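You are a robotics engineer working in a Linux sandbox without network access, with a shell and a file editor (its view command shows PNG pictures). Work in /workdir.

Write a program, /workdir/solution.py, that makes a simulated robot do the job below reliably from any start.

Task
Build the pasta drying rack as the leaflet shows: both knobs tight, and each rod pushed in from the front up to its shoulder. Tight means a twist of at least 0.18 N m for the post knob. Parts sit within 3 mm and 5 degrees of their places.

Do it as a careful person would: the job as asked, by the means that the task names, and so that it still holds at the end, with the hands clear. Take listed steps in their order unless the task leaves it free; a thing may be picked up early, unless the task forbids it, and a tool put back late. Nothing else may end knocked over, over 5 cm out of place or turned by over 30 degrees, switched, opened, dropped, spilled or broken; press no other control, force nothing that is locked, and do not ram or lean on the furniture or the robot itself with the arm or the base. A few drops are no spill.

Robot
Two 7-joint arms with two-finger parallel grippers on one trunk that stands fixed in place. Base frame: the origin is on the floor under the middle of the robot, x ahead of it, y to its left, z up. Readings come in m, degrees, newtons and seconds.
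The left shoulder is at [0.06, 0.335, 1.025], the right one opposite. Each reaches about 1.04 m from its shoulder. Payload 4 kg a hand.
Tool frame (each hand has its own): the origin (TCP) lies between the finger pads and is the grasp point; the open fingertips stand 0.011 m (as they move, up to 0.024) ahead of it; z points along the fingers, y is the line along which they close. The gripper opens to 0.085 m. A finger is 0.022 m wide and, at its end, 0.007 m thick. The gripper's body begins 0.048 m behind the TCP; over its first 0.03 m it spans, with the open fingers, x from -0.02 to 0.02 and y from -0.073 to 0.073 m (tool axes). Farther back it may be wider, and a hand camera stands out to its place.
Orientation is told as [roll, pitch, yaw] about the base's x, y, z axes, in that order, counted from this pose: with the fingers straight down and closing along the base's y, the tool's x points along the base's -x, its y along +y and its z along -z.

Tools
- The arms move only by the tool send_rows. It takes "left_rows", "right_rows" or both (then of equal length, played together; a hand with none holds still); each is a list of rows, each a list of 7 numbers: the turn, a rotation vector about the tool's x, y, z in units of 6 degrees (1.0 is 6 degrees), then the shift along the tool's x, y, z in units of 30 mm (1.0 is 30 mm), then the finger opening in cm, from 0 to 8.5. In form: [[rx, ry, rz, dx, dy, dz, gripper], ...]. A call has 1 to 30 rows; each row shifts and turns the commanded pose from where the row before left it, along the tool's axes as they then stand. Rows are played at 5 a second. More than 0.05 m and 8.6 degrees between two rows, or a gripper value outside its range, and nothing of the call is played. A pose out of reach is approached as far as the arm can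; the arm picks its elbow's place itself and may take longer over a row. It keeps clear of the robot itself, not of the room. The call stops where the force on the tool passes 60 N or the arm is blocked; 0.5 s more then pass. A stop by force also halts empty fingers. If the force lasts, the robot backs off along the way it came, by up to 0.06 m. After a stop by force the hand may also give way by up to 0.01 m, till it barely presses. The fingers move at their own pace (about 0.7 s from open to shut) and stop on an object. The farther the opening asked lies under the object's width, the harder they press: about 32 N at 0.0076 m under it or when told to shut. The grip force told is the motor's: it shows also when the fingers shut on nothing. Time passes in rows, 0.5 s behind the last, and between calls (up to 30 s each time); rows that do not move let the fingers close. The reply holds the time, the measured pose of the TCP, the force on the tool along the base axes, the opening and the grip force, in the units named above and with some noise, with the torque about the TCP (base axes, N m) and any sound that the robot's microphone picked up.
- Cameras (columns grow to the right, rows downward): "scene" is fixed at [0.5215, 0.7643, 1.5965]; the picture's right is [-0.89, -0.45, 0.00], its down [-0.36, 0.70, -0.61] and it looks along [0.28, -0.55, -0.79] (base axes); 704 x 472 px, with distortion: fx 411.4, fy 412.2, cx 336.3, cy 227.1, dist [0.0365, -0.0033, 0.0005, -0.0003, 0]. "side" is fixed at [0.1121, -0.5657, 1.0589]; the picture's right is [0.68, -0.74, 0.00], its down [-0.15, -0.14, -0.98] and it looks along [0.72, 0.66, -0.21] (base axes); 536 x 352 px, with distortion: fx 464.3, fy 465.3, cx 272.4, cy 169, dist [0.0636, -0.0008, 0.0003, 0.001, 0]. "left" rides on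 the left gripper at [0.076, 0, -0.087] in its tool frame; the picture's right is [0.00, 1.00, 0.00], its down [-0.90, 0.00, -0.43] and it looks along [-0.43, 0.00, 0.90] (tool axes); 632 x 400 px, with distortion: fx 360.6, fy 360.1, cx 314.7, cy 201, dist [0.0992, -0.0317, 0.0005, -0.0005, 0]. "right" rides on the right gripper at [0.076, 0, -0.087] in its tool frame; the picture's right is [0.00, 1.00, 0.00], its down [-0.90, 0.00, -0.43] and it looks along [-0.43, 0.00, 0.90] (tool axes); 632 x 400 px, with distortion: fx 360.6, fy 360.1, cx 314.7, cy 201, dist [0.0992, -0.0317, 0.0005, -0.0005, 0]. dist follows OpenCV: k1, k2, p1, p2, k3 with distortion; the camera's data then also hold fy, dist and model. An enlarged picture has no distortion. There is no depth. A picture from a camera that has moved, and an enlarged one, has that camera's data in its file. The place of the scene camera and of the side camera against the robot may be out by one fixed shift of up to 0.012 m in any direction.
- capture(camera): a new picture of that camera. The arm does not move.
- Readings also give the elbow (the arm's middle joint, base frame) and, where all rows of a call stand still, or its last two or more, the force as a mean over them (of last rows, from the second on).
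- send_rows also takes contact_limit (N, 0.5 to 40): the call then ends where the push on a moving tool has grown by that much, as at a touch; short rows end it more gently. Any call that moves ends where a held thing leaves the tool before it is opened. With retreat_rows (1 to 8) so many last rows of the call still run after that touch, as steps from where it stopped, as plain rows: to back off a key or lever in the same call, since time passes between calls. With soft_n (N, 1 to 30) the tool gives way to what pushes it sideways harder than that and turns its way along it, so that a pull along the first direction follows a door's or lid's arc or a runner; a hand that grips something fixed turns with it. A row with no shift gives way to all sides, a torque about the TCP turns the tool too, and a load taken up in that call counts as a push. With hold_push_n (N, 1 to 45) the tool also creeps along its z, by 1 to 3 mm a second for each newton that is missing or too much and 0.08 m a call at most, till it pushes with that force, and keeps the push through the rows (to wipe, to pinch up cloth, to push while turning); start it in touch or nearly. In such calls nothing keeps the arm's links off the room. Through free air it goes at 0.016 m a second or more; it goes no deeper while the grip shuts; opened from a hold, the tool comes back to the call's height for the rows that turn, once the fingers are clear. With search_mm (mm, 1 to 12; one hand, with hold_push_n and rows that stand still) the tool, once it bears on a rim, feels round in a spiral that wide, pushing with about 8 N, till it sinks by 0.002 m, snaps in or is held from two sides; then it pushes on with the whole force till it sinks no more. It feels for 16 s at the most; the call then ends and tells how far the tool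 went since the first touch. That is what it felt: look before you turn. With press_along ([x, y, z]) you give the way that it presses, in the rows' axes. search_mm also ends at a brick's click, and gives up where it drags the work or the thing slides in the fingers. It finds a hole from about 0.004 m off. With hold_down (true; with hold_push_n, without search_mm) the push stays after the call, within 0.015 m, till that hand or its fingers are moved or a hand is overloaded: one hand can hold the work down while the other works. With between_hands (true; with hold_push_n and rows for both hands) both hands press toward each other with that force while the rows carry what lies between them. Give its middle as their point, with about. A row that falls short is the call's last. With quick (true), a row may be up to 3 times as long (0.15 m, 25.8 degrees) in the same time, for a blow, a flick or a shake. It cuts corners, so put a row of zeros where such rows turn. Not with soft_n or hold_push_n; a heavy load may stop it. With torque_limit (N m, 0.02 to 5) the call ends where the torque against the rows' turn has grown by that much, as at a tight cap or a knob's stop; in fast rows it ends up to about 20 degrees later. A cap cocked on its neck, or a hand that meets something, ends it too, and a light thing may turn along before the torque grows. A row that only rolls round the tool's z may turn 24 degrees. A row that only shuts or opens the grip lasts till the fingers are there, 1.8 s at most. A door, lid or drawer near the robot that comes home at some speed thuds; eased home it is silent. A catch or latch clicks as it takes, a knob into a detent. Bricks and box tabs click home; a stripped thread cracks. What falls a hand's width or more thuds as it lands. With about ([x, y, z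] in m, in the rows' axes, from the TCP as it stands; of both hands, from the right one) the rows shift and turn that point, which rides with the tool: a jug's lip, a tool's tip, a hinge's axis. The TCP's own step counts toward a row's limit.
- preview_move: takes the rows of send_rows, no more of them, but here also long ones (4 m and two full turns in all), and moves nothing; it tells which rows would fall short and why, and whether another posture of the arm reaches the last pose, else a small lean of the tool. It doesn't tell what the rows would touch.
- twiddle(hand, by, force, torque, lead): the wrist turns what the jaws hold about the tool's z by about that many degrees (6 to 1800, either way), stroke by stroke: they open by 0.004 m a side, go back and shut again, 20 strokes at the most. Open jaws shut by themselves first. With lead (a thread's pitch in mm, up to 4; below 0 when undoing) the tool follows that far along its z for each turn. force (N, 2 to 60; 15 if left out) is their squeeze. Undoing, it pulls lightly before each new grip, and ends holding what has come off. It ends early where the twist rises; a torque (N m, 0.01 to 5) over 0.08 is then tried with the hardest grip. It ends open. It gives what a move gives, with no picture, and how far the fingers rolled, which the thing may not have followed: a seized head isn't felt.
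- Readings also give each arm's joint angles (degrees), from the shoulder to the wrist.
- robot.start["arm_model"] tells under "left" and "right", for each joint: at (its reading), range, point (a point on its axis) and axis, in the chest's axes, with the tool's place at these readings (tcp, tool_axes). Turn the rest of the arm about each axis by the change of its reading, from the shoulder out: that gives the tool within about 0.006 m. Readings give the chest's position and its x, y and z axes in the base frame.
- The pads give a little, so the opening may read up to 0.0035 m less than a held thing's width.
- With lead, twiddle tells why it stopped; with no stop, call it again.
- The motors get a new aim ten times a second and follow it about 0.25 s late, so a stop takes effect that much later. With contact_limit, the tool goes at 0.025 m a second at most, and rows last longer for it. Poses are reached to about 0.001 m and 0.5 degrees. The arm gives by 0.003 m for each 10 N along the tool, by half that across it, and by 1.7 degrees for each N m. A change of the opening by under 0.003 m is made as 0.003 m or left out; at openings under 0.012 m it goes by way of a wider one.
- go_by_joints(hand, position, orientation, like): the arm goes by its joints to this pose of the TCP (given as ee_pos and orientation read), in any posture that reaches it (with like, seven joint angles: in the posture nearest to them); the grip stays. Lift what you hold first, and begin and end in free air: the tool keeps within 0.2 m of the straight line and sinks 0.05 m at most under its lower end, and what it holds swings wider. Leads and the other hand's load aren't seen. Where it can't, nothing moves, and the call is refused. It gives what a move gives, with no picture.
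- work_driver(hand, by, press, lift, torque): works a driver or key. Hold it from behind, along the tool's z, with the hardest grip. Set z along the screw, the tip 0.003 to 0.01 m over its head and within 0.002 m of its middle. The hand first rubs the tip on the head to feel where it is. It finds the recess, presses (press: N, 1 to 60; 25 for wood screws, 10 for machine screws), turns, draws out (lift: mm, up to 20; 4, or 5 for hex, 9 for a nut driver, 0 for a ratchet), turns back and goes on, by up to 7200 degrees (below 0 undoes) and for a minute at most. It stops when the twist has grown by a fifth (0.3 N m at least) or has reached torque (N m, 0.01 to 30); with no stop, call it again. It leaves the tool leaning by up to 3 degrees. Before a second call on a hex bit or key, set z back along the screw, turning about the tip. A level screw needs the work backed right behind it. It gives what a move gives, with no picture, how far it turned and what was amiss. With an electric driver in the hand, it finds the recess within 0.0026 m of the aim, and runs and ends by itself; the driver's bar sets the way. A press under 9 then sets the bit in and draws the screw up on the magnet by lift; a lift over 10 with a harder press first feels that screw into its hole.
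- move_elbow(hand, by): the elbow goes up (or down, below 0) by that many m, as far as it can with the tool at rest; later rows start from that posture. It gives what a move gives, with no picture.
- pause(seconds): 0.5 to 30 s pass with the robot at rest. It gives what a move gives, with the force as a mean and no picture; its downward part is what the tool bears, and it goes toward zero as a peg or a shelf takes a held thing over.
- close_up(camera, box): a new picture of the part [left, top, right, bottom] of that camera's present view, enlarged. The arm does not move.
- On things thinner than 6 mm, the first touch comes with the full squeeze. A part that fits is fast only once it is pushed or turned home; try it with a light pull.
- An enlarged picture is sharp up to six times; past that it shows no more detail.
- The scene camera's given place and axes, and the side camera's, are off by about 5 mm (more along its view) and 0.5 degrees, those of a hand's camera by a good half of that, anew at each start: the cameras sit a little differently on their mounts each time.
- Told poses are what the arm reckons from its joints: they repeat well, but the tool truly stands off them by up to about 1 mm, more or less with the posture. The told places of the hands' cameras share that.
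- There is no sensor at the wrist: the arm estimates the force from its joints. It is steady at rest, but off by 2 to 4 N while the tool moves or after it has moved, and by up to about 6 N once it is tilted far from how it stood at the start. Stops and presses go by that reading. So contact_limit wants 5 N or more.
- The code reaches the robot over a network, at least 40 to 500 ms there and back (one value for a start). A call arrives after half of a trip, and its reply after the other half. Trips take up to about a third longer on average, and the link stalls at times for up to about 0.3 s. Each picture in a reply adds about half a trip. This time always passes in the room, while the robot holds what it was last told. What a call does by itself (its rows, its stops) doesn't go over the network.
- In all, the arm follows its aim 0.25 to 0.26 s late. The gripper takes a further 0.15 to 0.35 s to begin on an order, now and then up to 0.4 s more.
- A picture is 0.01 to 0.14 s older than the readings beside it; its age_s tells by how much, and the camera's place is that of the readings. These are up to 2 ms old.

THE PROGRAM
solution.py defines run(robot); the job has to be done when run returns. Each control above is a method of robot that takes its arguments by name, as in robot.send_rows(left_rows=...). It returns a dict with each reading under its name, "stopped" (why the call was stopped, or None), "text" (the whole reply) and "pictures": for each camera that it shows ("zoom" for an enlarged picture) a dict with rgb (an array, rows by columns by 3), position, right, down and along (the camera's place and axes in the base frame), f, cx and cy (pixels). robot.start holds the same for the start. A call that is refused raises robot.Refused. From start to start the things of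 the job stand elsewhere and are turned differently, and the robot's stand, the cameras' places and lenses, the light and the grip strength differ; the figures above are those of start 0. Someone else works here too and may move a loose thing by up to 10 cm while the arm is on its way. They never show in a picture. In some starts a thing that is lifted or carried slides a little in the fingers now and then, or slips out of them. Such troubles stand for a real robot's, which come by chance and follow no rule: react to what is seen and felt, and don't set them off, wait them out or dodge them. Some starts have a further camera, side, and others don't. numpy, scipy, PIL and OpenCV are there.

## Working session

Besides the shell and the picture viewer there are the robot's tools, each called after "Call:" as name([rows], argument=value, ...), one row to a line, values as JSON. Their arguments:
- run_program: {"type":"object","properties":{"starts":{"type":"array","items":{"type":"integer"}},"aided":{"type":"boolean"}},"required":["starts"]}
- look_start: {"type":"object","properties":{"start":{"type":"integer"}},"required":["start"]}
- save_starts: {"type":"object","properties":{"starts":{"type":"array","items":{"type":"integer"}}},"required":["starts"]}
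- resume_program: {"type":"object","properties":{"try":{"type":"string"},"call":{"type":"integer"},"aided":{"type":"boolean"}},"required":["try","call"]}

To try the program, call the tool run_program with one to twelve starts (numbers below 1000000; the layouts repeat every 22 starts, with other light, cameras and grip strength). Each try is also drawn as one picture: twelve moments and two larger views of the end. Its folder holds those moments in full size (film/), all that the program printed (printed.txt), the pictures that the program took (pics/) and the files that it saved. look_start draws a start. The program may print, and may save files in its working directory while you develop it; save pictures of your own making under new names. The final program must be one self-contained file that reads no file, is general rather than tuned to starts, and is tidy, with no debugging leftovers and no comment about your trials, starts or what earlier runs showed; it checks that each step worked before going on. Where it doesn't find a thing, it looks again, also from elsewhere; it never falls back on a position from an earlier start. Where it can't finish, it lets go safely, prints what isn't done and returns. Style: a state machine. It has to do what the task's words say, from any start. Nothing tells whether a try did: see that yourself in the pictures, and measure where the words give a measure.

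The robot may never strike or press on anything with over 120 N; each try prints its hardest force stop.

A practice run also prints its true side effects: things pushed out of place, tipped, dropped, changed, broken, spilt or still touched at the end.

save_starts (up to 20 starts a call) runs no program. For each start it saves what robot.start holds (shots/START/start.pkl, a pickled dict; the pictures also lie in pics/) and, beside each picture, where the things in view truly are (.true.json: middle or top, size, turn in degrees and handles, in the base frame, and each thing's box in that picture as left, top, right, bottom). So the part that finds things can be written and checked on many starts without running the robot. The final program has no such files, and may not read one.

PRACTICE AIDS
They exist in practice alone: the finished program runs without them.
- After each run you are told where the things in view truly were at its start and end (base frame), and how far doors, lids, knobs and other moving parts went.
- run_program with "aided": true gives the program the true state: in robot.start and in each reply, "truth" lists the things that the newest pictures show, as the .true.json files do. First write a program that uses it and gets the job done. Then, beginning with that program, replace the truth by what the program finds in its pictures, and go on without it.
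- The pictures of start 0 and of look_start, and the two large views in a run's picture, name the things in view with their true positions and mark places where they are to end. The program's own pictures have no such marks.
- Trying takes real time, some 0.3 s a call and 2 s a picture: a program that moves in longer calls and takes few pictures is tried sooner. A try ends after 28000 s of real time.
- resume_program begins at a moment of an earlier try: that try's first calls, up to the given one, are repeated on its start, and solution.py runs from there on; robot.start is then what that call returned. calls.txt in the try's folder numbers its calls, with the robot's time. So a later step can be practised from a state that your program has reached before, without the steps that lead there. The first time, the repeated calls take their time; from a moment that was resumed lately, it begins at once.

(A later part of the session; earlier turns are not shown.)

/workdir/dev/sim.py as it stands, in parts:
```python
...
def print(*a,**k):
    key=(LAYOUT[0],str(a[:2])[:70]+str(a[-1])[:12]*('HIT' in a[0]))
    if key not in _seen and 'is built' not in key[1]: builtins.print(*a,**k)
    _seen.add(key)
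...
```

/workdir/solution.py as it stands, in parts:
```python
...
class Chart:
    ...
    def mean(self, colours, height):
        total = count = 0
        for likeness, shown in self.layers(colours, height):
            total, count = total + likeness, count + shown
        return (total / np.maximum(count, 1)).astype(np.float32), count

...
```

View /workdir/runs/043_start652359/film.png

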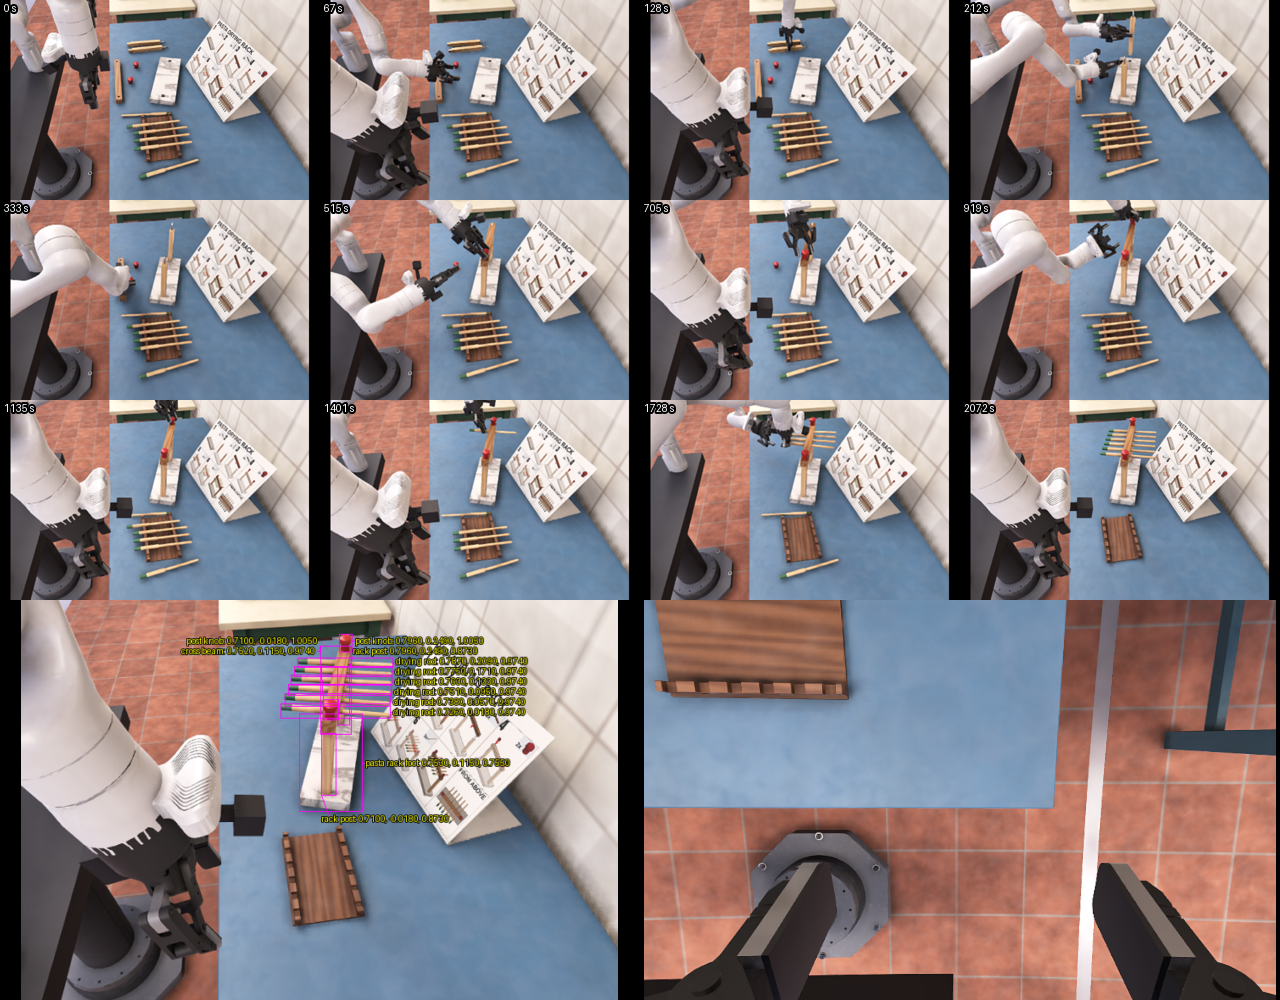

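Call:
run_program(starts=[201653,13554,18673,312982,321669,250132,251020,428114,463221,297756,788455])

```text
start 201653: the program ran to its end; ended at 1809 s after 925 calls; force stops 0; side effects: none; picture: runs/044_start201653/film.png
truly, at the start (base frame, m): pasta rack foot middle [0.815, 0.137, 0.755], turned -122.0 degrees; rack post middle [0.696, 0.441, 0.752], turned -89.0 degrees; rack post middle [0.752, 0.568, 0.752], turned -74.0 degrees; cross beam middle [0.693, 0.388, 0.754], turned 0.0 degrees; drying rod middle [0.751, -0.142, 0.764], turned -87.0 degrees; drying rod middle [0.753, -0.177, 0.764], turned -87.0 degrees; drying rod middle [0.754, -0.213, 0.764], turned -87.0 degrees; drying rod middle [0.756, -0.249, 0.764], turned -87.0 degrees; drying rod middle [0.758, -0.285, 0.764], turned -87.0 degrees; drying rod middle [0.76, -0.321, 0.764], turned -87.0 degrees; post knob middle [0.555, 0.262, 0.757], turned 33.0 degrees; post knob middle [0.561, 0.13, 0.757], turned -171.0 degrees; rod rest middle [0.75, -0.231, 0.752], turned -87.0 degrees
truly, at the end (base frame, m): pasta rack foot middle [0.815, 0.137, 0.755], turned -122.0 degrees; rack post middle [0.741, 0.019, 0.873], turned -125.0 degrees; rack post middle [0.89, 0.256, 0.873], turned -125.0 degrees; cross beam middle [0.815, 0.138, 0.974], turned -122.0 degrees; drying rod middle [0.872, 0.221, 0.974], turned -105.0 degrees; drying rod middle [0.851, 0.187, 0.974], turned -107.0 degrees; drying rod middle [0.829, 0.153, 0.974], turned -121.0 degrees; drying rod middle [0.809, 0.119, 0.974], turned -119.0 degrees; drying rod middle [0.787, 0.085, 0.974], turned -119.0 degrees; drying rod middle [0.766, 0.051, 0.974], turned -120.0 degrees; post knob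 middle [0.89, 0.256, 1.005], turned -54.0 degrees; post knob middle [0.741, 0.019, 1.005], turned 131.0 degrees
right post: the fingers did not get the post
rod 1: go_by_joints was refused: it found no way there; nothing moved
rod 1: go_by_joints was refused: it found no way there; nothing moved
rod 1: go_by_joints was refused: it found no way there; nothing moved
The rack is built.

start 13554: the program ran to its end; ended at 1792 s after 918 calls; force stops 0; side effects: none; picture: runs/044_start13554/film.png
truly, at the start (base frame, m): pasta rack foot middle [0.745, 0.185, 0.755], turned -99.0 degrees; rack post middle [0.646, 0.509, 0.752], turned -87.0 degrees; rack post middle [0.762, 0.614, 0.752], turned -105.0 degrees; cross beam middle [0.72, 0.454, 0.754], turned 2.0 degrees; drying rod middle [0.708, -0.068, 0.764], turned -96.0 degrees; drying rod middle [0.704, -0.104, 0.764], turned -96.0 degrees; drying rod middle [0.701, -0.14, 0.764], turned -96.0 degrees; drying rod middle [0.697, -0.176, 0.764], turned -96.0 degrees; drying rod middle [0.693, -0.212, 0.764], turned -96.0 degrees; drying rod middle [0.68, -0.335, 0.747], turned -134.0 degrees; post knob middle [0.507, 0.273, 0.757], turned -123.0 degrees; post knob middle [0.596, 0.283, 0.757], turned 108.0 degrees; rod rest middle [0.694, -0.157, 0.752], turned -96.0 degrees
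truly, at the end (base frame, m): pasta rack foot middle [0.745, 0.185, 0.755], turned -99.0 degrees; rack post middle [0.723, 0.047, 0.873], turned -101.0 degrees; rack post middle [0.767, 0.324, 0.874], turned -103.0 degrees; cross beam middle [0.744, 0.185, 0.974], turned -99.0 degrees; drying rod middle [0.765, 0.283, 0.974], turned -96.0 degrees; drying rod middle [0.752, 0.205, 0.974], turned -100.0 degrees; drying rod middle [0.758, 0.244, 0.974], turned -99.0 degrees; drying rod middle [0.745, 0.164, 0.974], turned -98.0 degrees; drying rod middle [0.739, 0.125, 0.974], turned -98.0 degrees; drying rod middle [0.733, 0.086, 0.974], turned -97.0 degrees; post knob middle [0.767, 0.324, 1.005], turned 157.0 degrees; post knob middle [0.723, 0.047, 1.005], turned 63.0 degrees
left post: the post has slipped out of the left hand
rod 2: the rod has slipped out of the left hand
rod 2: the rod does not go into its hole
The rack is built.

start 18673: the program ran to its end; ended at 1544 s after 812 calls; force stops 0; side effects: none; picture: runs/044_start18673/film.png
truly, at the start (base frame, m): pasta rack foot middle [0.759, 0.072, 0.755], turned 68.0 degrees; rack post middle [0.718, 0.357, 0.752], turned -96.0 degrees; rack post middle [0.692, 0.418, 0.752], turned -92.0 degrees; cross beam middle [0.683, 0.293, 0.754], turned -2.0 degrees; drying rod middle [0.659, -0.199, 0.764], turned -124.0 degrees; drying rod middle [0.639, -0.228, 0.764], turned -124.0 degrees; drying rod middle [0.619, -0.258, 0.764], turned -124.0 degrees; drying rod middle [0.598, -0.288, 0.764], turned -124.0 degrees; drying rod middle [0.578, -0.317, 0.764], turned -124.0 degrees; drying rod middle [0.611, -0.438, 0.747], turned 87.0 degrees; post knob middle [0.583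, 0.193, 0.757], turned -80.0 degrees; post knob middle [0.521, 0.031, 0.757], turned -49.0 degrees; rod rest middle [0.605, -0.269, 0.752], turned -124.0 degrees
truly, at the end (base frame, m): pasta rack foot middle [0.759, 0.072, 0.755], turned 68.0 degrees; rack post middle [0.707, -0.058, 0.873], turned -115.0 degrees; rack post middle [0.81, 0.202, 0.873], turned -115.0 degrees; cross beam middle [0.759, 0.073, 0.974], turned 69.0 degrees; drying rod middle [0.8, 0.164, 0.974], turned -109.0 degrees; drying rod middle [0.785, 0.127, 0.974], turned -111.0 degrees; drying rod middle [0.77, 0.089, 0.974], turned -111.0 degrees; drying rod middle [0.756, 0.053, 0.974], turned -109.0 degrees; drying rod middle [0.741, 0.015, 0.974], turned -110.0 degrees; drying rod middle [0.727, -0.022, 0.974], turned -110.0 degrees; post knob middle [0.81, 0.202, 1.005], turned -158.0 degrees; post knob middle [0.707, -0.058, 1.005], turned -110.0 degrees; rod rest middle [0.603, -0.271, 0.752], turned -124.0 degrees
The rack is built.

start 312982: the program ran to its end; ended at 1854 s after 992 calls; force stops 0; side effects: none; picture: runs/044_start312982/film.png
truly, at the start (base frame, m): pasta rack foot middle [0.722, 0.124, 0.755], turned -95.0 degrees; rack post middle [0.713, 0.465, 0.752], turned -95.0 degrees; rack post middle [0.641, 0.542, 0.752], turned -78.0 degrees; cross beam middle [0.661, 0.373, 0.754], turned -7.0 degrees; drying rod middle [0.666, -0.086, 0.764], turned -90.0 degrees; drying rod middle [0.666, -0.122, 0.764], turned -90.0 degrees; drying rod middle [0.665, -0.158, 0.764], turned -90.0 degrees; drying rod middle [0.665, -0.194, 0.764], turned -90.0 degrees; drying rod middle [0.665, -0.23, 0.764], turned -90.0 degrees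; drying rod middle [0.678, -0.335, 0.747], turned -90.0 degrees; post knob middle [0.6, 0.275, 0.757], turned -79.0 degrees; post knob middle [0.556, 0.134, 0.757], turned 66.0 degrees; rod rest middle [0.66, -0.175, 0.752], turned -90.0 degrees
truly, at the end (base frame, m): pasta rack foot middle [0.722, 0.124, 0.755], turned -95.0 degrees; rack post middle [0.709, -0.015, 0.873], turned -98.0 degrees; rack post middle [0.734, 0.263, 0.873], turned -98.0 degrees; cross beam middle [0.721, 0.124, 0.974], turned -95.0 degrees; drying rod middle [0.734, 0.223, 0.974], turned -94.0 degrees; drying rod middle [0.731, 0.184, 0.974], turned -93.0 degrees; drying rod middle [0.727, 0.144, 0.974], turned -93.0 degrees; drying rod middle [0.724, 0.104, 0.974], turned -93.0 degrees; drying rod middle [0.721, 0.064, 0.974], turned -94.0 degrees; drying rod middle [0.717, 0.024, 0.974], turned -93.0 degrees; post knob middle [0.734, 0.263, 1.005], turned -135.0 degrees; post knob middle [0.709, -0.015, 1.005], turned 8.0 degrees
right knob: go_by_joints was refused: it found no way there; nothing moved
left knob: go_by_joints was refused: it found no way there; nothing moved
left knob: go_by_joints was refused: it found no way there; nothing moved
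rod 3: the rod does not go into its hole
rod 5: the rod does not sit in its place
The rack is built.

start 321669: the program ran to its end; ended at 1955 s after 993 calls; force stops 0; side effects: none; picture: runs/044_start321669/film.png
truly, at the start (base frame, m): pasta rack foot middle [0.7, 0.067, 0.755], turned -72.0 degrees; rack post middle [0.618, 0.354, 0.752], turned -94.0 degrees; rack post middle [0.7, 0.432, 0.752], turned -86.0 degrees; cross beam middle [0.581, 0.292, 0.754], turned -4.0 degrees; drying rod middle [0.504, -0.156, 0.764], turned -92.0 degrees; drying rod middle [0.503, -0.192, 0.764], turned -92.0 degrees; drying rod middle [0.502, -0.228, 0.764], turned -92.0 degrees; drying rod middle [0.501, -0.264, 0.764], turned -92.0 degrees; drying rod middle [0.499, -0.3, 0.764], turned -92.0 degrees; drying rod middle [0.498, -0.336, 0.764], turned -92.0 degrees; post knob middle [0.533, 0.152, 0.757], turned -71.0 degrees; post knob middle [0.461, 0.027, 0.757], turned 7.0 degrees; rod rest middle [0.496, -0.245, 0.752], turned -92.0 degrees
truly, at the end (base frame, m): pasta rack foot middle [0.7, 0.067, 0.755], turned -72.0 degrees; rack post middle [0.744, -0.066, 0.873], turned -74.0 degrees; rack post middle [0.656, 0.2, 0.873], turned -75.0 degrees; cross beam middle [0.7, 0.067, 0.974], turned 108.0 degrees; drying rod middle [0.673, 0.163, 0.974], turned -71.0 degrees; drying rod middle [0.685, 0.125, 0.974], turned -71.0 degrees; drying rod middle [0.698, 0.088, 0.974], turned -69.0 degrees; drying rod middle [0.71, 0.049, 0.974], turned -69.0 degrees; drying rod middle [0.723, 0.012, 0.974], turned -70.0 degrees; drying rod middle [0.735, -0.026, 0.974], turned -71.0 degrees; post knob middle [0.656, 0.2, 1.005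], turned -161.0 degrees; post knob middle [0.744, -0.066, 1.005], turned -51.0 degrees; rod rest middle [0.496, -0.245, 0.752], turned -92.0 degrees
right post: go_by_joints was refused: it found no way there; nothing moved
right post: go_by_joints was refused: it found no way there; nothing moved
right post: go_by_joints was refused: it found no way there; nothing moved
left knob: the fingers did not get the knob
The rack is built.

start 250132: the program ran to its end; ended at 1586 s after 852 calls; force stops 0; side effects: none; picture: runs/044_start250132/film.png
truly, at the start (base frame, m): pasta rack foot middle [0.848, 0.056, 0.755], turned -82.0 degrees; rack post middle [0.745, 0.371, 0.752], turned -92.0 degrees; rack post middle [0.684, 0.443, 0.752], turned -91.0 degrees; cross beam middle [0.744, 0.296, 0.754], turned 0.0 degrees; drying rod middle [0.703, -0.221, 0.764], turned -127.0 degrees; drying rod middle [0.681, -0.25, 0.764], turned -127.0 degrees; drying rod middle [0.659, -0.278, 0.764], turned -127.0 degrees; drying rod middle [0.637, -0.307, 0.764], turned -127.0 degrees; drying rod middle [0.615, -0.335, 0.764], turned -127.0 degrees; drying rod middle [0.593, -0.364, 0.764], turned -127.0 degrees; post knob middle [0.575, 0.213, 0.757], turned 112.0 degrees; post knob middle [0.721, 0.137, 0.757], turned -105.0 degrees; rod rest middle [0.645, -0.289, 0.752], turned -127.0 degrees
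truly, at the end (base frame, m): pasta rack foot middle [0.848, 0.056, 0.755], turned -82.0 degrees; rack post middle [0.868, -0.082, 0.873], turned -84.0 degrees; rack post middle [0.827, 0.195, 0.873], turned -85.0 degrees; cross beam middle [0.848, 0.057, 0.974], turned -81.0 degrees; drying rod middle [0.837, 0.156, 0.974], turned -82.0 degrees; drying rod middle [0.843, 0.117, 0.974], turned -82.0 degrees; drying rod middle [0.849, 0.078, 0.974], turned -79.0 degrees; drying rod middle [0.855, 0.037, 0.974], turned -81.0 degrees; drying rod middle [0.861, -0.002, 0.974], turned -81.0 degrees; drying rod middle [0.867, -0.042, 0.974], turned -82.0 degrees; post knob middle [0.827, 0.195, 1.005], turned 42.0 degrees; post knob middle [0.868, -0.082, 1.005], turned -157.0 degrees; rod rest middle [0.644, -0.291, 0.752], turned -127.0 degrees
right knob: go_by_joints was refused: it found no way there; nothing moved
The rack is built.

start 251020: the program ran to its end; ended at 1832 s after 1027 calls; force stops 0; side effects: none; picture: runs/044_start251020/film.png
truly, at the start (base frame, m): pasta rack foot middle [0.902, 0.139, 0.755], turned -82.0 degrees; rack post middle [0.719, 0.459, 0.752], turned -94.0 degrees; rack post middle [0.749, 0.552, 0.752], turned -72.0 degrees; cross beam middle [0.753, 0.372, 0.754], turned -175.0 degrees; drying rod middle [0.686, -0.034, 0.747], turned 97.0 degrees; drying rod middle [0.724, -0.163, 0.764], turned -72.0 degrees; drying rod middle [0.735, -0.197, 0.764], turned -72.0 degrees; drying rod middle [0.746, -0.231, 0.764], turned -72.0 degrees; drying rod middle [0.757, -0.266, 0.764], turned -72.0 degrees; drying rod middle [0.768, -0.3, 0.764], turned -72.0 degrees; post knob middle [0.704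, 0.153, 0.757], turned -125.0 degrees; post knob middle [0.75, 0.277, 0.757], turned -91.0 degrees
truly, at the end (base frame, m): pasta rack foot middle [0.902, 0.139, 0.755], turned -82.0 degrees; rack post middle [0.922, 0.001, 0.874], turned -85.0 degrees; rack post middle [0.882, 0.278, 0.874], turned -85.0 degrees; cross beam middle [0.901, 0.139, 0.974], turned 98.0 degrees; drying rod middle [0.92, 0.041, 0.974], turned -83.0 degrees; drying rod middle [0.891, 0.239, 0.974], turned 83.0 degrees; drying rod middle [0.897, 0.199, 0.974], turned 83.0 degrees; drying rod middle [0.903, 0.159, 0.974], turned 83.0 degrees; drying rod middle [0.909, 0.12, 0.974], turned 82.0 degrees; drying rod middle [0.915, 0.081, 0.974], turned 83.0 degrees; post knob middle [0.922, 0.001, 1.005], turned -157.0 degrees; post knob middle [0.882, 0.277, 1.005], turned -64.0 degrees
beam: the beam has slipped out of the left hand
The rack is built.

start 428114: the program ran to its end; ended at 1579 s after 888 calls; force stops 0; side effects: none; picture: runs/044_start428114/film.png
truly, at the start (base frame, m): pasta rack foot middle [0.773, 0.189, 0.755], turned -99.0 degrees; rack post middle [0.712, 0.525, 0.752], turned -92.0 degrees; rack post middle [0.771, 0.614, 0.752], turned -81.0 degrees; cross beam middle [0.707, 0.433, 0.754], turned -9.0 degrees; drying rod middle [0.676, -0.027, 0.764], turned -90.0 degrees; drying rod middle [0.676, -0.063, 0.764], turned -90.0 degrees; drying rod middle [0.676, -0.099, 0.764], turned -90.0 degrees; drying rod middle [0.675, -0.135, 0.764], turned -90.0 degrees; drying rod middle [0.675, -0.171, 0.764], turned -90.0 degrees; drying rod middle [0.656, -0.272, 0.747], turned -98.0 degrees; post knob middle [0.548,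 0.193, 0.757], turned -91.0 degrees; post knob middle [0.642, 0.215, 0.757], turned 36.0 degrees; rod rest middle [0.671, -0.116, 0.752], turned -91.0 degrees
truly, at the end (base frame, m): pasta rack foot middle [0.773, 0.189, 0.755], turned -99.0 degrees; rack post middle [0.751, 0.05, 0.873], turned -102.0 degrees; rack post middle [0.794, 0.327, 0.873], turned -102.0 degrees; cross beam middle [0.772, 0.189, 0.974], turned -99.0 degrees; drying rod middle [0.792, 0.287, 0.974], turned -97.0 degrees; drying rod middle [0.786, 0.247, 0.974], turned -97.0 degrees; drying rod middle [0.78, 0.208, 0.974], turned -98.0 degrees; drying rod middle [0.773, 0.168, 0.974], turned -98.0 degrees; drying rod middle [0.768, 0.13, 0.974], turned -97.0 degrees; drying rod middle [0.761, 0.09, 0.974], turned -97.0 degrees; post knob middle [0.794, 0.327, 1.005], turned -159.0 degrees; post knob middle [0.751, 0.05, 1.005], turned 69.0 degrees
The rack is built.

start 463221: the program ran to its end; ended at 1602 s after 743 calls; force stops 0; side effects: none; picture: runs/044_start463221/film.png
truly, at the start (base frame, m): pasta rack foot middle [0.676, 0.033, 0.755], turned 99.0 degrees; rack post middle [0.589, 0.353, 0.752], turned -92.0 degrees; rack post middle [0.581, 0.44, 0.752], turned -93.0 degrees; cross beam middle [0.597, 0.277, 0.754], turned -4.0 degrees; drying rod middle [0.634, -0.222, 0.764], turned -98.0 degrees; drying rod middle [0.629, -0.258, 0.764], turned -98.0 degrees; drying rod middle [0.624, -0.294, 0.764], turned -98.0 degrees; drying rod middle [0.619, -0.329, 0.764], turned -98.0 degrees; drying rod middle [0.614, -0.365, 0.764], turned -98.0 degrees; drying rod middle [0.609, -0.401, 0.764], turned -98.0 degrees; post knob middle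 [0.445, 0.146, 0.757], turned -39.0 degrees; post knob middle [0.499, 0.142, 0.757], turned -85.0 degrees; rod rest middle [0.617, -0.31, 0.752], turned -98.0 degrees
truly, at the end (base frame, m): pasta rack foot middle [0.676, 0.033, 0.755], turned 99.0 degrees; rack post middle [0.698, -0.105, 0.874], turned -174.0 degrees; rack post middle [0.654, 0.172, 0.874], turned -174.0 degrees; cross beam middle [0.676, 0.033, 0.974], turned -81.0 degrees; drying rod middle [0.664, 0.133, 0.974], turned -81.0 degrees; drying rod middle [0.67, 0.094, 0.974], turned -79.0 degrees; drying rod middle [0.677, 0.054, 0.974], turned -77.0 degrees; drying rod middle [0.683, 0.014, 0.974], turned -78.0 degrees; drying rod middle [0.69, -0.026, 0.974], turned -78.0 degrees; drying rod middle [0.696, -0.065, 0.974], turned -79.0 degrees; post knob middle [0.654, 0.172, 1.006], turned -74.0 degrees; post knob middle [0.698, -0.106, 1.005], turned -161.0 degrees; rod rest middle [0.617, -0.311, 0.752], turned -98.0 degrees
The rack is built.

start 297756: the program ran to its end; ended at 1668 s after 793 calls; force stops 0; side effects: none; picture: runs/044_start297756/film.png
truly, at the start (base frame, m): pasta rack foot middle [0.67, -0.011, 0.755], turned -95.0 degrees; rack post middle [0.622, 0.309, 0.752], turned -84.0 degrees; rack post middle [0.559, 0.384, 0.752], turned -93.0 degrees; cross beam middle [0.612, 0.251, 0.754], turned 0.0 degrees; drying rod middle [0.524, -0.234, 0.764], turned -90.0 degrees; drying rod middle [0.525, -0.27, 0.764], turned -90.0 degrees; drying rod middle [0.525, -0.306, 0.764], turned -90.0 degrees; drying rod middle [0.525, -0.342, 0.764], turned -90.0 degrees; drying rod middle [0.525, -0.378, 0.764], turned -90.0 degrees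; drying rod middle [0.594, -0.526, 0.747], turned 140.0 degrees; post knob middle [0.549, 0.13, 0.757], turned -117.0 degrees; post knob middle [0.51, 0.029, 0.757], turned 5.0 degrees; rod rest middle [0.52, -0.323, 0.752], turned -90.0 degrees
truly, at the end (base frame, m): pasta rack foot middle [0.67, -0.011, 0.755], turned -95.0 degrees; rack post middle [0.658, -0.151, 0.874], turned 173.0 degrees; rack post middle [0.682, 0.129, 0.874], turned 172.0 degrees; cross beam middle [0.669, -0.011, 0.974], turned 85.0 degrees; drying rod middle [0.682, 0.088, 0.974], turned -94.0 degrees; drying rod middle [0.679, 0.048, 0.974], turned -92.0 degrees; drying rod middle [0.676, 0.009, 0.974], turned -93.0 degrees; drying rod middle [0.672, -0.032, 0.974], turned -93.0 degrees; drying rod middle [0.669, -0.071, 0.974], turned -96.0 degrees; drying rod middle [0.665, -0.11, 0.974], turned -95.0 degrees; post knob middle [0.682, 0.129, 1.005], turned -156.0 degrees; post knob middle [0.658, -0.151, 1.005], turned -64.0 degrees; rod rest middle [0.52, -0.325, 0.752], turned -89.0 degrees
beam: go_by_joints was refused: it found no way there; nothing moved
right knob: the fingers did not get the knob
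The rack is built.

start 788455: the program ran to its end; ended at 1562 s after 841 calls; force stops 0; side effects: none; picture: runs/044_start788455/film.png
truly, at the start (base frame, m): pasta rack foot middle [0.682, 0.154, 0.755], turned -102.0 degrees; rack post middle [0.644, 0.465, 0.752], turned -91.0 degrees; rack post middle [0.696, 0.549, 0.752], turned -95.0 degrees; cross beam middle [0.717, 0.403, 0.754], turned -179.0 degrees; drying rod middle [0.662, -0.122, 0.764], turned -107.0 degrees; drying rod middle [0.651, -0.157, 0.764], turned -107.0 degrees; drying rod middle [0.64, -0.191, 0.764], turned -107.0 degrees; drying rod middle [0.63, -0.225, 0.764], turned -107.0 degrees; drying rod middle [0.619, -0.26, 0.764], turned -107.0 degrees; drying rod middle [0.608, -0.294, 0.764], turned -107.0 degrees; post knob middle [0.541, 0.296, 0.757], turned -73.0 degrees; post knob middle [0.501, 0.092, 0.757], turned -124.0 degrees; rod rest middle [0.63, -0.206, 0.752], turned -107.0 degrees
truly, at the end (base frame, m): pasta rack foot middle [0.682, 0.154, 0.755], turned -102.0 degrees; rack post middle [0.653, 0.017, 0.874], turned 165.0 degrees; rack post middle [0.711, 0.291, 0.874], turned -105.0 degrees; cross beam middle [0.682, 0.154, 0.974], turned 78.0 degrees; drying rod middle [0.707, 0.25, 0.974], turned -101.0 degrees; drying rod middle [0.699, 0.211, 0.974], turned -101.0 degrees; drying rod middle [0.691, 0.172, 0.974], turned -101.0 degrees; drying rod middle [0.683, 0.133, 0.974], turned -101.0 degrees; drying rod middle [0.675, 0.094, 0.974], turned -101.0 degrees; drying rod middle [0.667, 0.055, 0.974], turned -100.0 degrees; post knob middle [0.712, 0.291, 1.006], turned -116.0 degrees; post knob middle [0.654, 0.016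, 1.005], turned 180.0 degrees
rod 1: the rod does not go into its hole
The rack is built.
```

```bash
cd /workdir && cat > /tmp/m.py <<'P'
import numpy as np
# start: foot x y yaw | posts | beam | rods | knobs   (mm)
D='''599476 720 4 179 860 1 581 7 720 4 620 10 660 9 700 9 740 8 780 7 820 7 581 7 860 1
413964 722 73 96 736 -66 708 212 722 74 714 173 720 134 724 94 728 54 732 14 737 -25 708 212 736 -66
273522 846 180 -92 842 41 851 320 846 181 853 281 852 241 851 201 850 161 849 121 848 81 851 320 842 41
572505 812 137 90 811 -2 813 277 811 138 816 238 816 197 815 158 816 118 815 78 815 38 813 277 811 -2
241107 755 113 -96 741 -27 770 252 755 113 769 212 766 172 762 132 757 93 753 53 750 14 770 252 741 -27
114721 820 41 -102 790 -96 850 178 820 42 846 139 837 100 828 60 820 21 812 -18 804 -57 850 178 790 -95
211072 662 13 17 796 54 529 -29 663 13 760 38 721 26 684 15 645 2 607 -10 570 -22 529 -29 796 54
901918 714 91 -96 699 -48 729 230 714 92 728 191 724 151 720 111 716 71 711 31 707 -8 729 230 699 -48
901233 761 127 96 777 -13 746 266 761 127 754 226 759 187 763 147 768 108 773 68 777 29 746 266 777 -13
652359 753 115 72 710 -18 796 249 752 115 726 18 787 209 775 171 763 133 751 95 738 57 796 249 710 -18
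193671 704 107 0 844 107 564 108 704 108 604 112 644 112 684 112 724 112 764 112 804 112 564 108 844 107
201653 815 137 -122 741 19 890 256 815 138 872 221 851 187 829 153 809 119 787 85 766 51 890 256 741 19
13554 745 185 -99 723 47 767 324 744 185 765 283 752 205 758 244 745 164 739 125 733 86 767 324 723 47
18673 759 72 68 707 -58 810 202 759 73 800 164 785 127 770 89 756 53 741 15 727 -22 810 202 707 -58
312982 722 124 -95 709 -15 734 263 721 124 734 223 731 184 727 144 724 104 721 64 717 24 734 263 709 -15
321669 700 67 -72 744 -66 656 200 700 67 673 163 685 125 698 88 710 49 723 12 735 -26 656 200 744 -66
250132 848 56 -82 868 -82 827 195 848 57 837 156 843 117 849 78 855 37 861 -2 867 -42 827 195 868 -82
251020 902 139 -82 922 1 882 278 901 139 920 41 891 239 897 199 903 159 909 120 915 81 922 1 882 277
428114 773 189 -99 751 50 794 327 772 189 792 287 786 247 780 208 773 168 768 130 761 90 794 327 751 50
463221 676 33 99 698 -105 654 172 676 33 664 133 670 94 677 54 683 14 690 -26 696 -65 654 172 698 -106
297756 670 -11 -95 658 -151 682 129 669 -11 682 88 679 48 676 9 672 -32 669 -71 665 -110 682 129 658 -151
788455 682 154 -102 653 17 711 291 682 154 707 250 699 211 691 172 683 133 675 94 667 55 712 291 654 16'''
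for l in D.split('\n'):
    v=list(map(float,l.split()));P=np.reshape(v[4:],(-1,2))-v[1:3];a=np.radians(v[3])
    u=P@(np.cos(a),np.sin(a));w=P@(-np.sin(a),np.cos(a));w*=np.sign(w[3:9].mean())
    ideal=np.c_[np.r_[np.sign(u[:2])*140,0,np.round((u[3:9]-20)/40)*40+20,np.sign(u[9:])*140],[0]*3+[5]*6+[0]*2]
    e=np.linalg.norm(np.c_[u,w]-ideal,axis=1)
    print(int(v[0]),f'posts {e[:2].max():.1f} beam {e[2]:.1f} rods {e[3:9].max():.1f} knobs {e[9:].max():.1f}')
P
python3 /tmp/m.py; cmp solution.py runs/044_start788455/solution.py && echo same file
python3 - <<'P'
import glob,cv2,numpy as np,os
ims=[]
for r in ('044_start201653','044_start251020'):
    fs=sorted(glob.glob(f'/workdir/runs/{r}/pics/*.png'),key=lambda f:int(os.path.basename(f).split('_')[0]))[-4:]
    ims.append(np.hstack([cv2.imread(f) for f in fs[::2]]))
cv2.imwrite('/tmp/endviews.png',np.vstack(ims))
P
grep -c slipped runs/04[34]_*/printed.txt | grep -v ':0'
```

```text
599476 posts 1.1 beam 0.0 rods 1.1 knobs 1.1
413964 posts 0.7 beam 1.0 rods 2.5 knobs 0.7
273522 posts 1.3 beam 1.0 rods 1.9 knobs 1.3
572505 posts 1.4 beam 1.4 rods 2.2 knobs 1.4
241107 posts 1.0 beam 0.0 rods 1.4 knobs 1.0
114721 posts 0.9 beam 1.0 rods 1.4 knobs 1.3
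211072 posts 1.4 beam 1.0 rods 2.4 knobs 1.4
901918 posts 0.4 beam 1.0 rods 1.8 knobs 0.4
901233 posts 1.6 beam 0.0 rods 1.8 knobs 1.6
652359 posts 0.9 beam 1.0 rods 1.7 knobs 0.9
193671 posts 1.0 beam 1.0 rods 0.0 knobs 1.0
201653 posts 0.9 beam 1.0 rods 1.9 knobs 0.9
13554 posts 0.7 beam 1.0 rods 1.9 knobs 0.7
18673 posts 1.5 beam 1.0 rods 1.7 knobs 1.5
312982 posts 0.9 beam 1.0 rods 1.8 knobs 0.9
321669 posts 0.8 beam 0.0 rods 1.4 knobs 0.8
250132 posts 1.6 beam 1.0 rods 2.1 knobs 1.6
251020 posts 0.8 beam 1.0 rods 2.1 knobs 0.8
428114 posts 0.9 beam 1.0 rods 1.9 knobs 0.9
463221 posts 0.7 beam 0.0 rods 1.8 knobs 0.7
297756 posts 0.6 beam 1.0 rods 1.7 knobs 0.6
788455 posts 0.1 beam 0.0 rods 1.0 knobs 1.5
same file
runs/043_start211072/printed.txt:1
runs/043_start241107/printed.txt:2
runs/043_start652359/printed.txt:2
runs/044_start13554/printed.txt:2
runs/044_start251020/printed.txt:1
```

View /tmp/endviews.png

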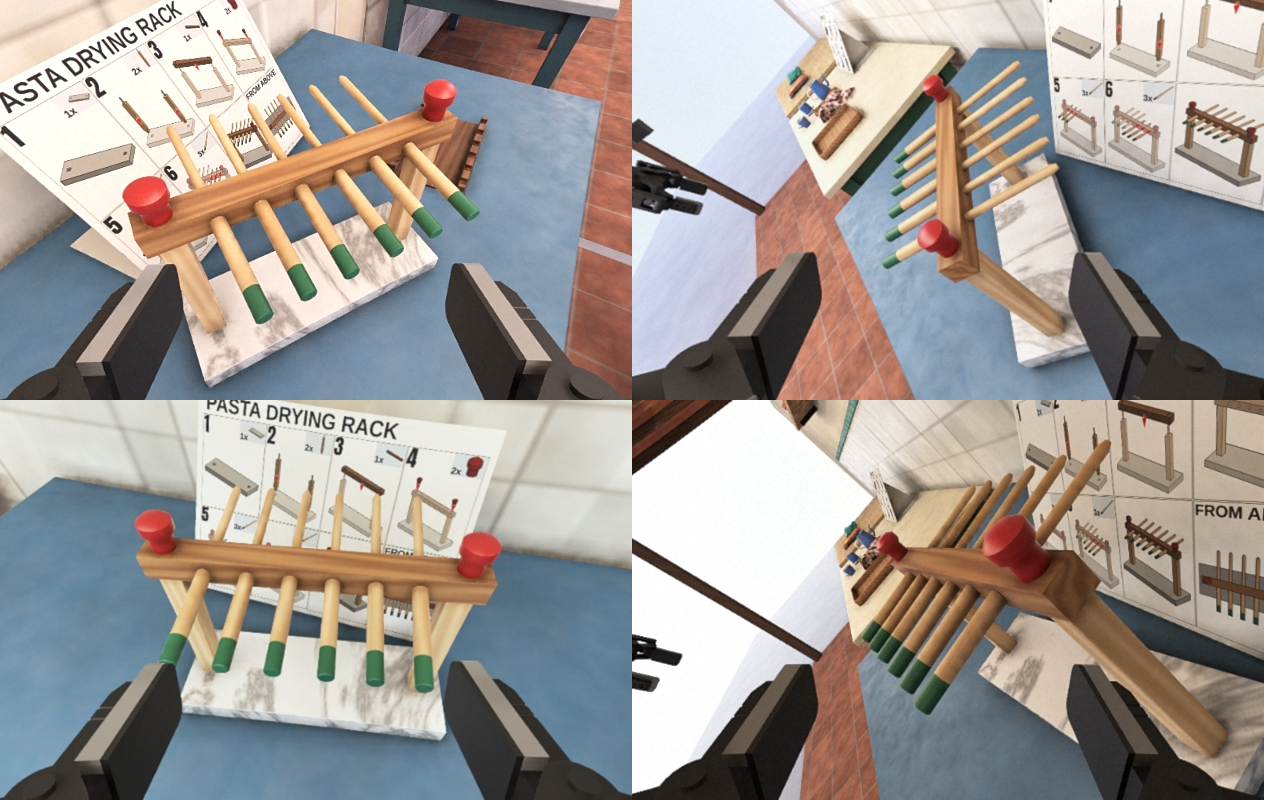

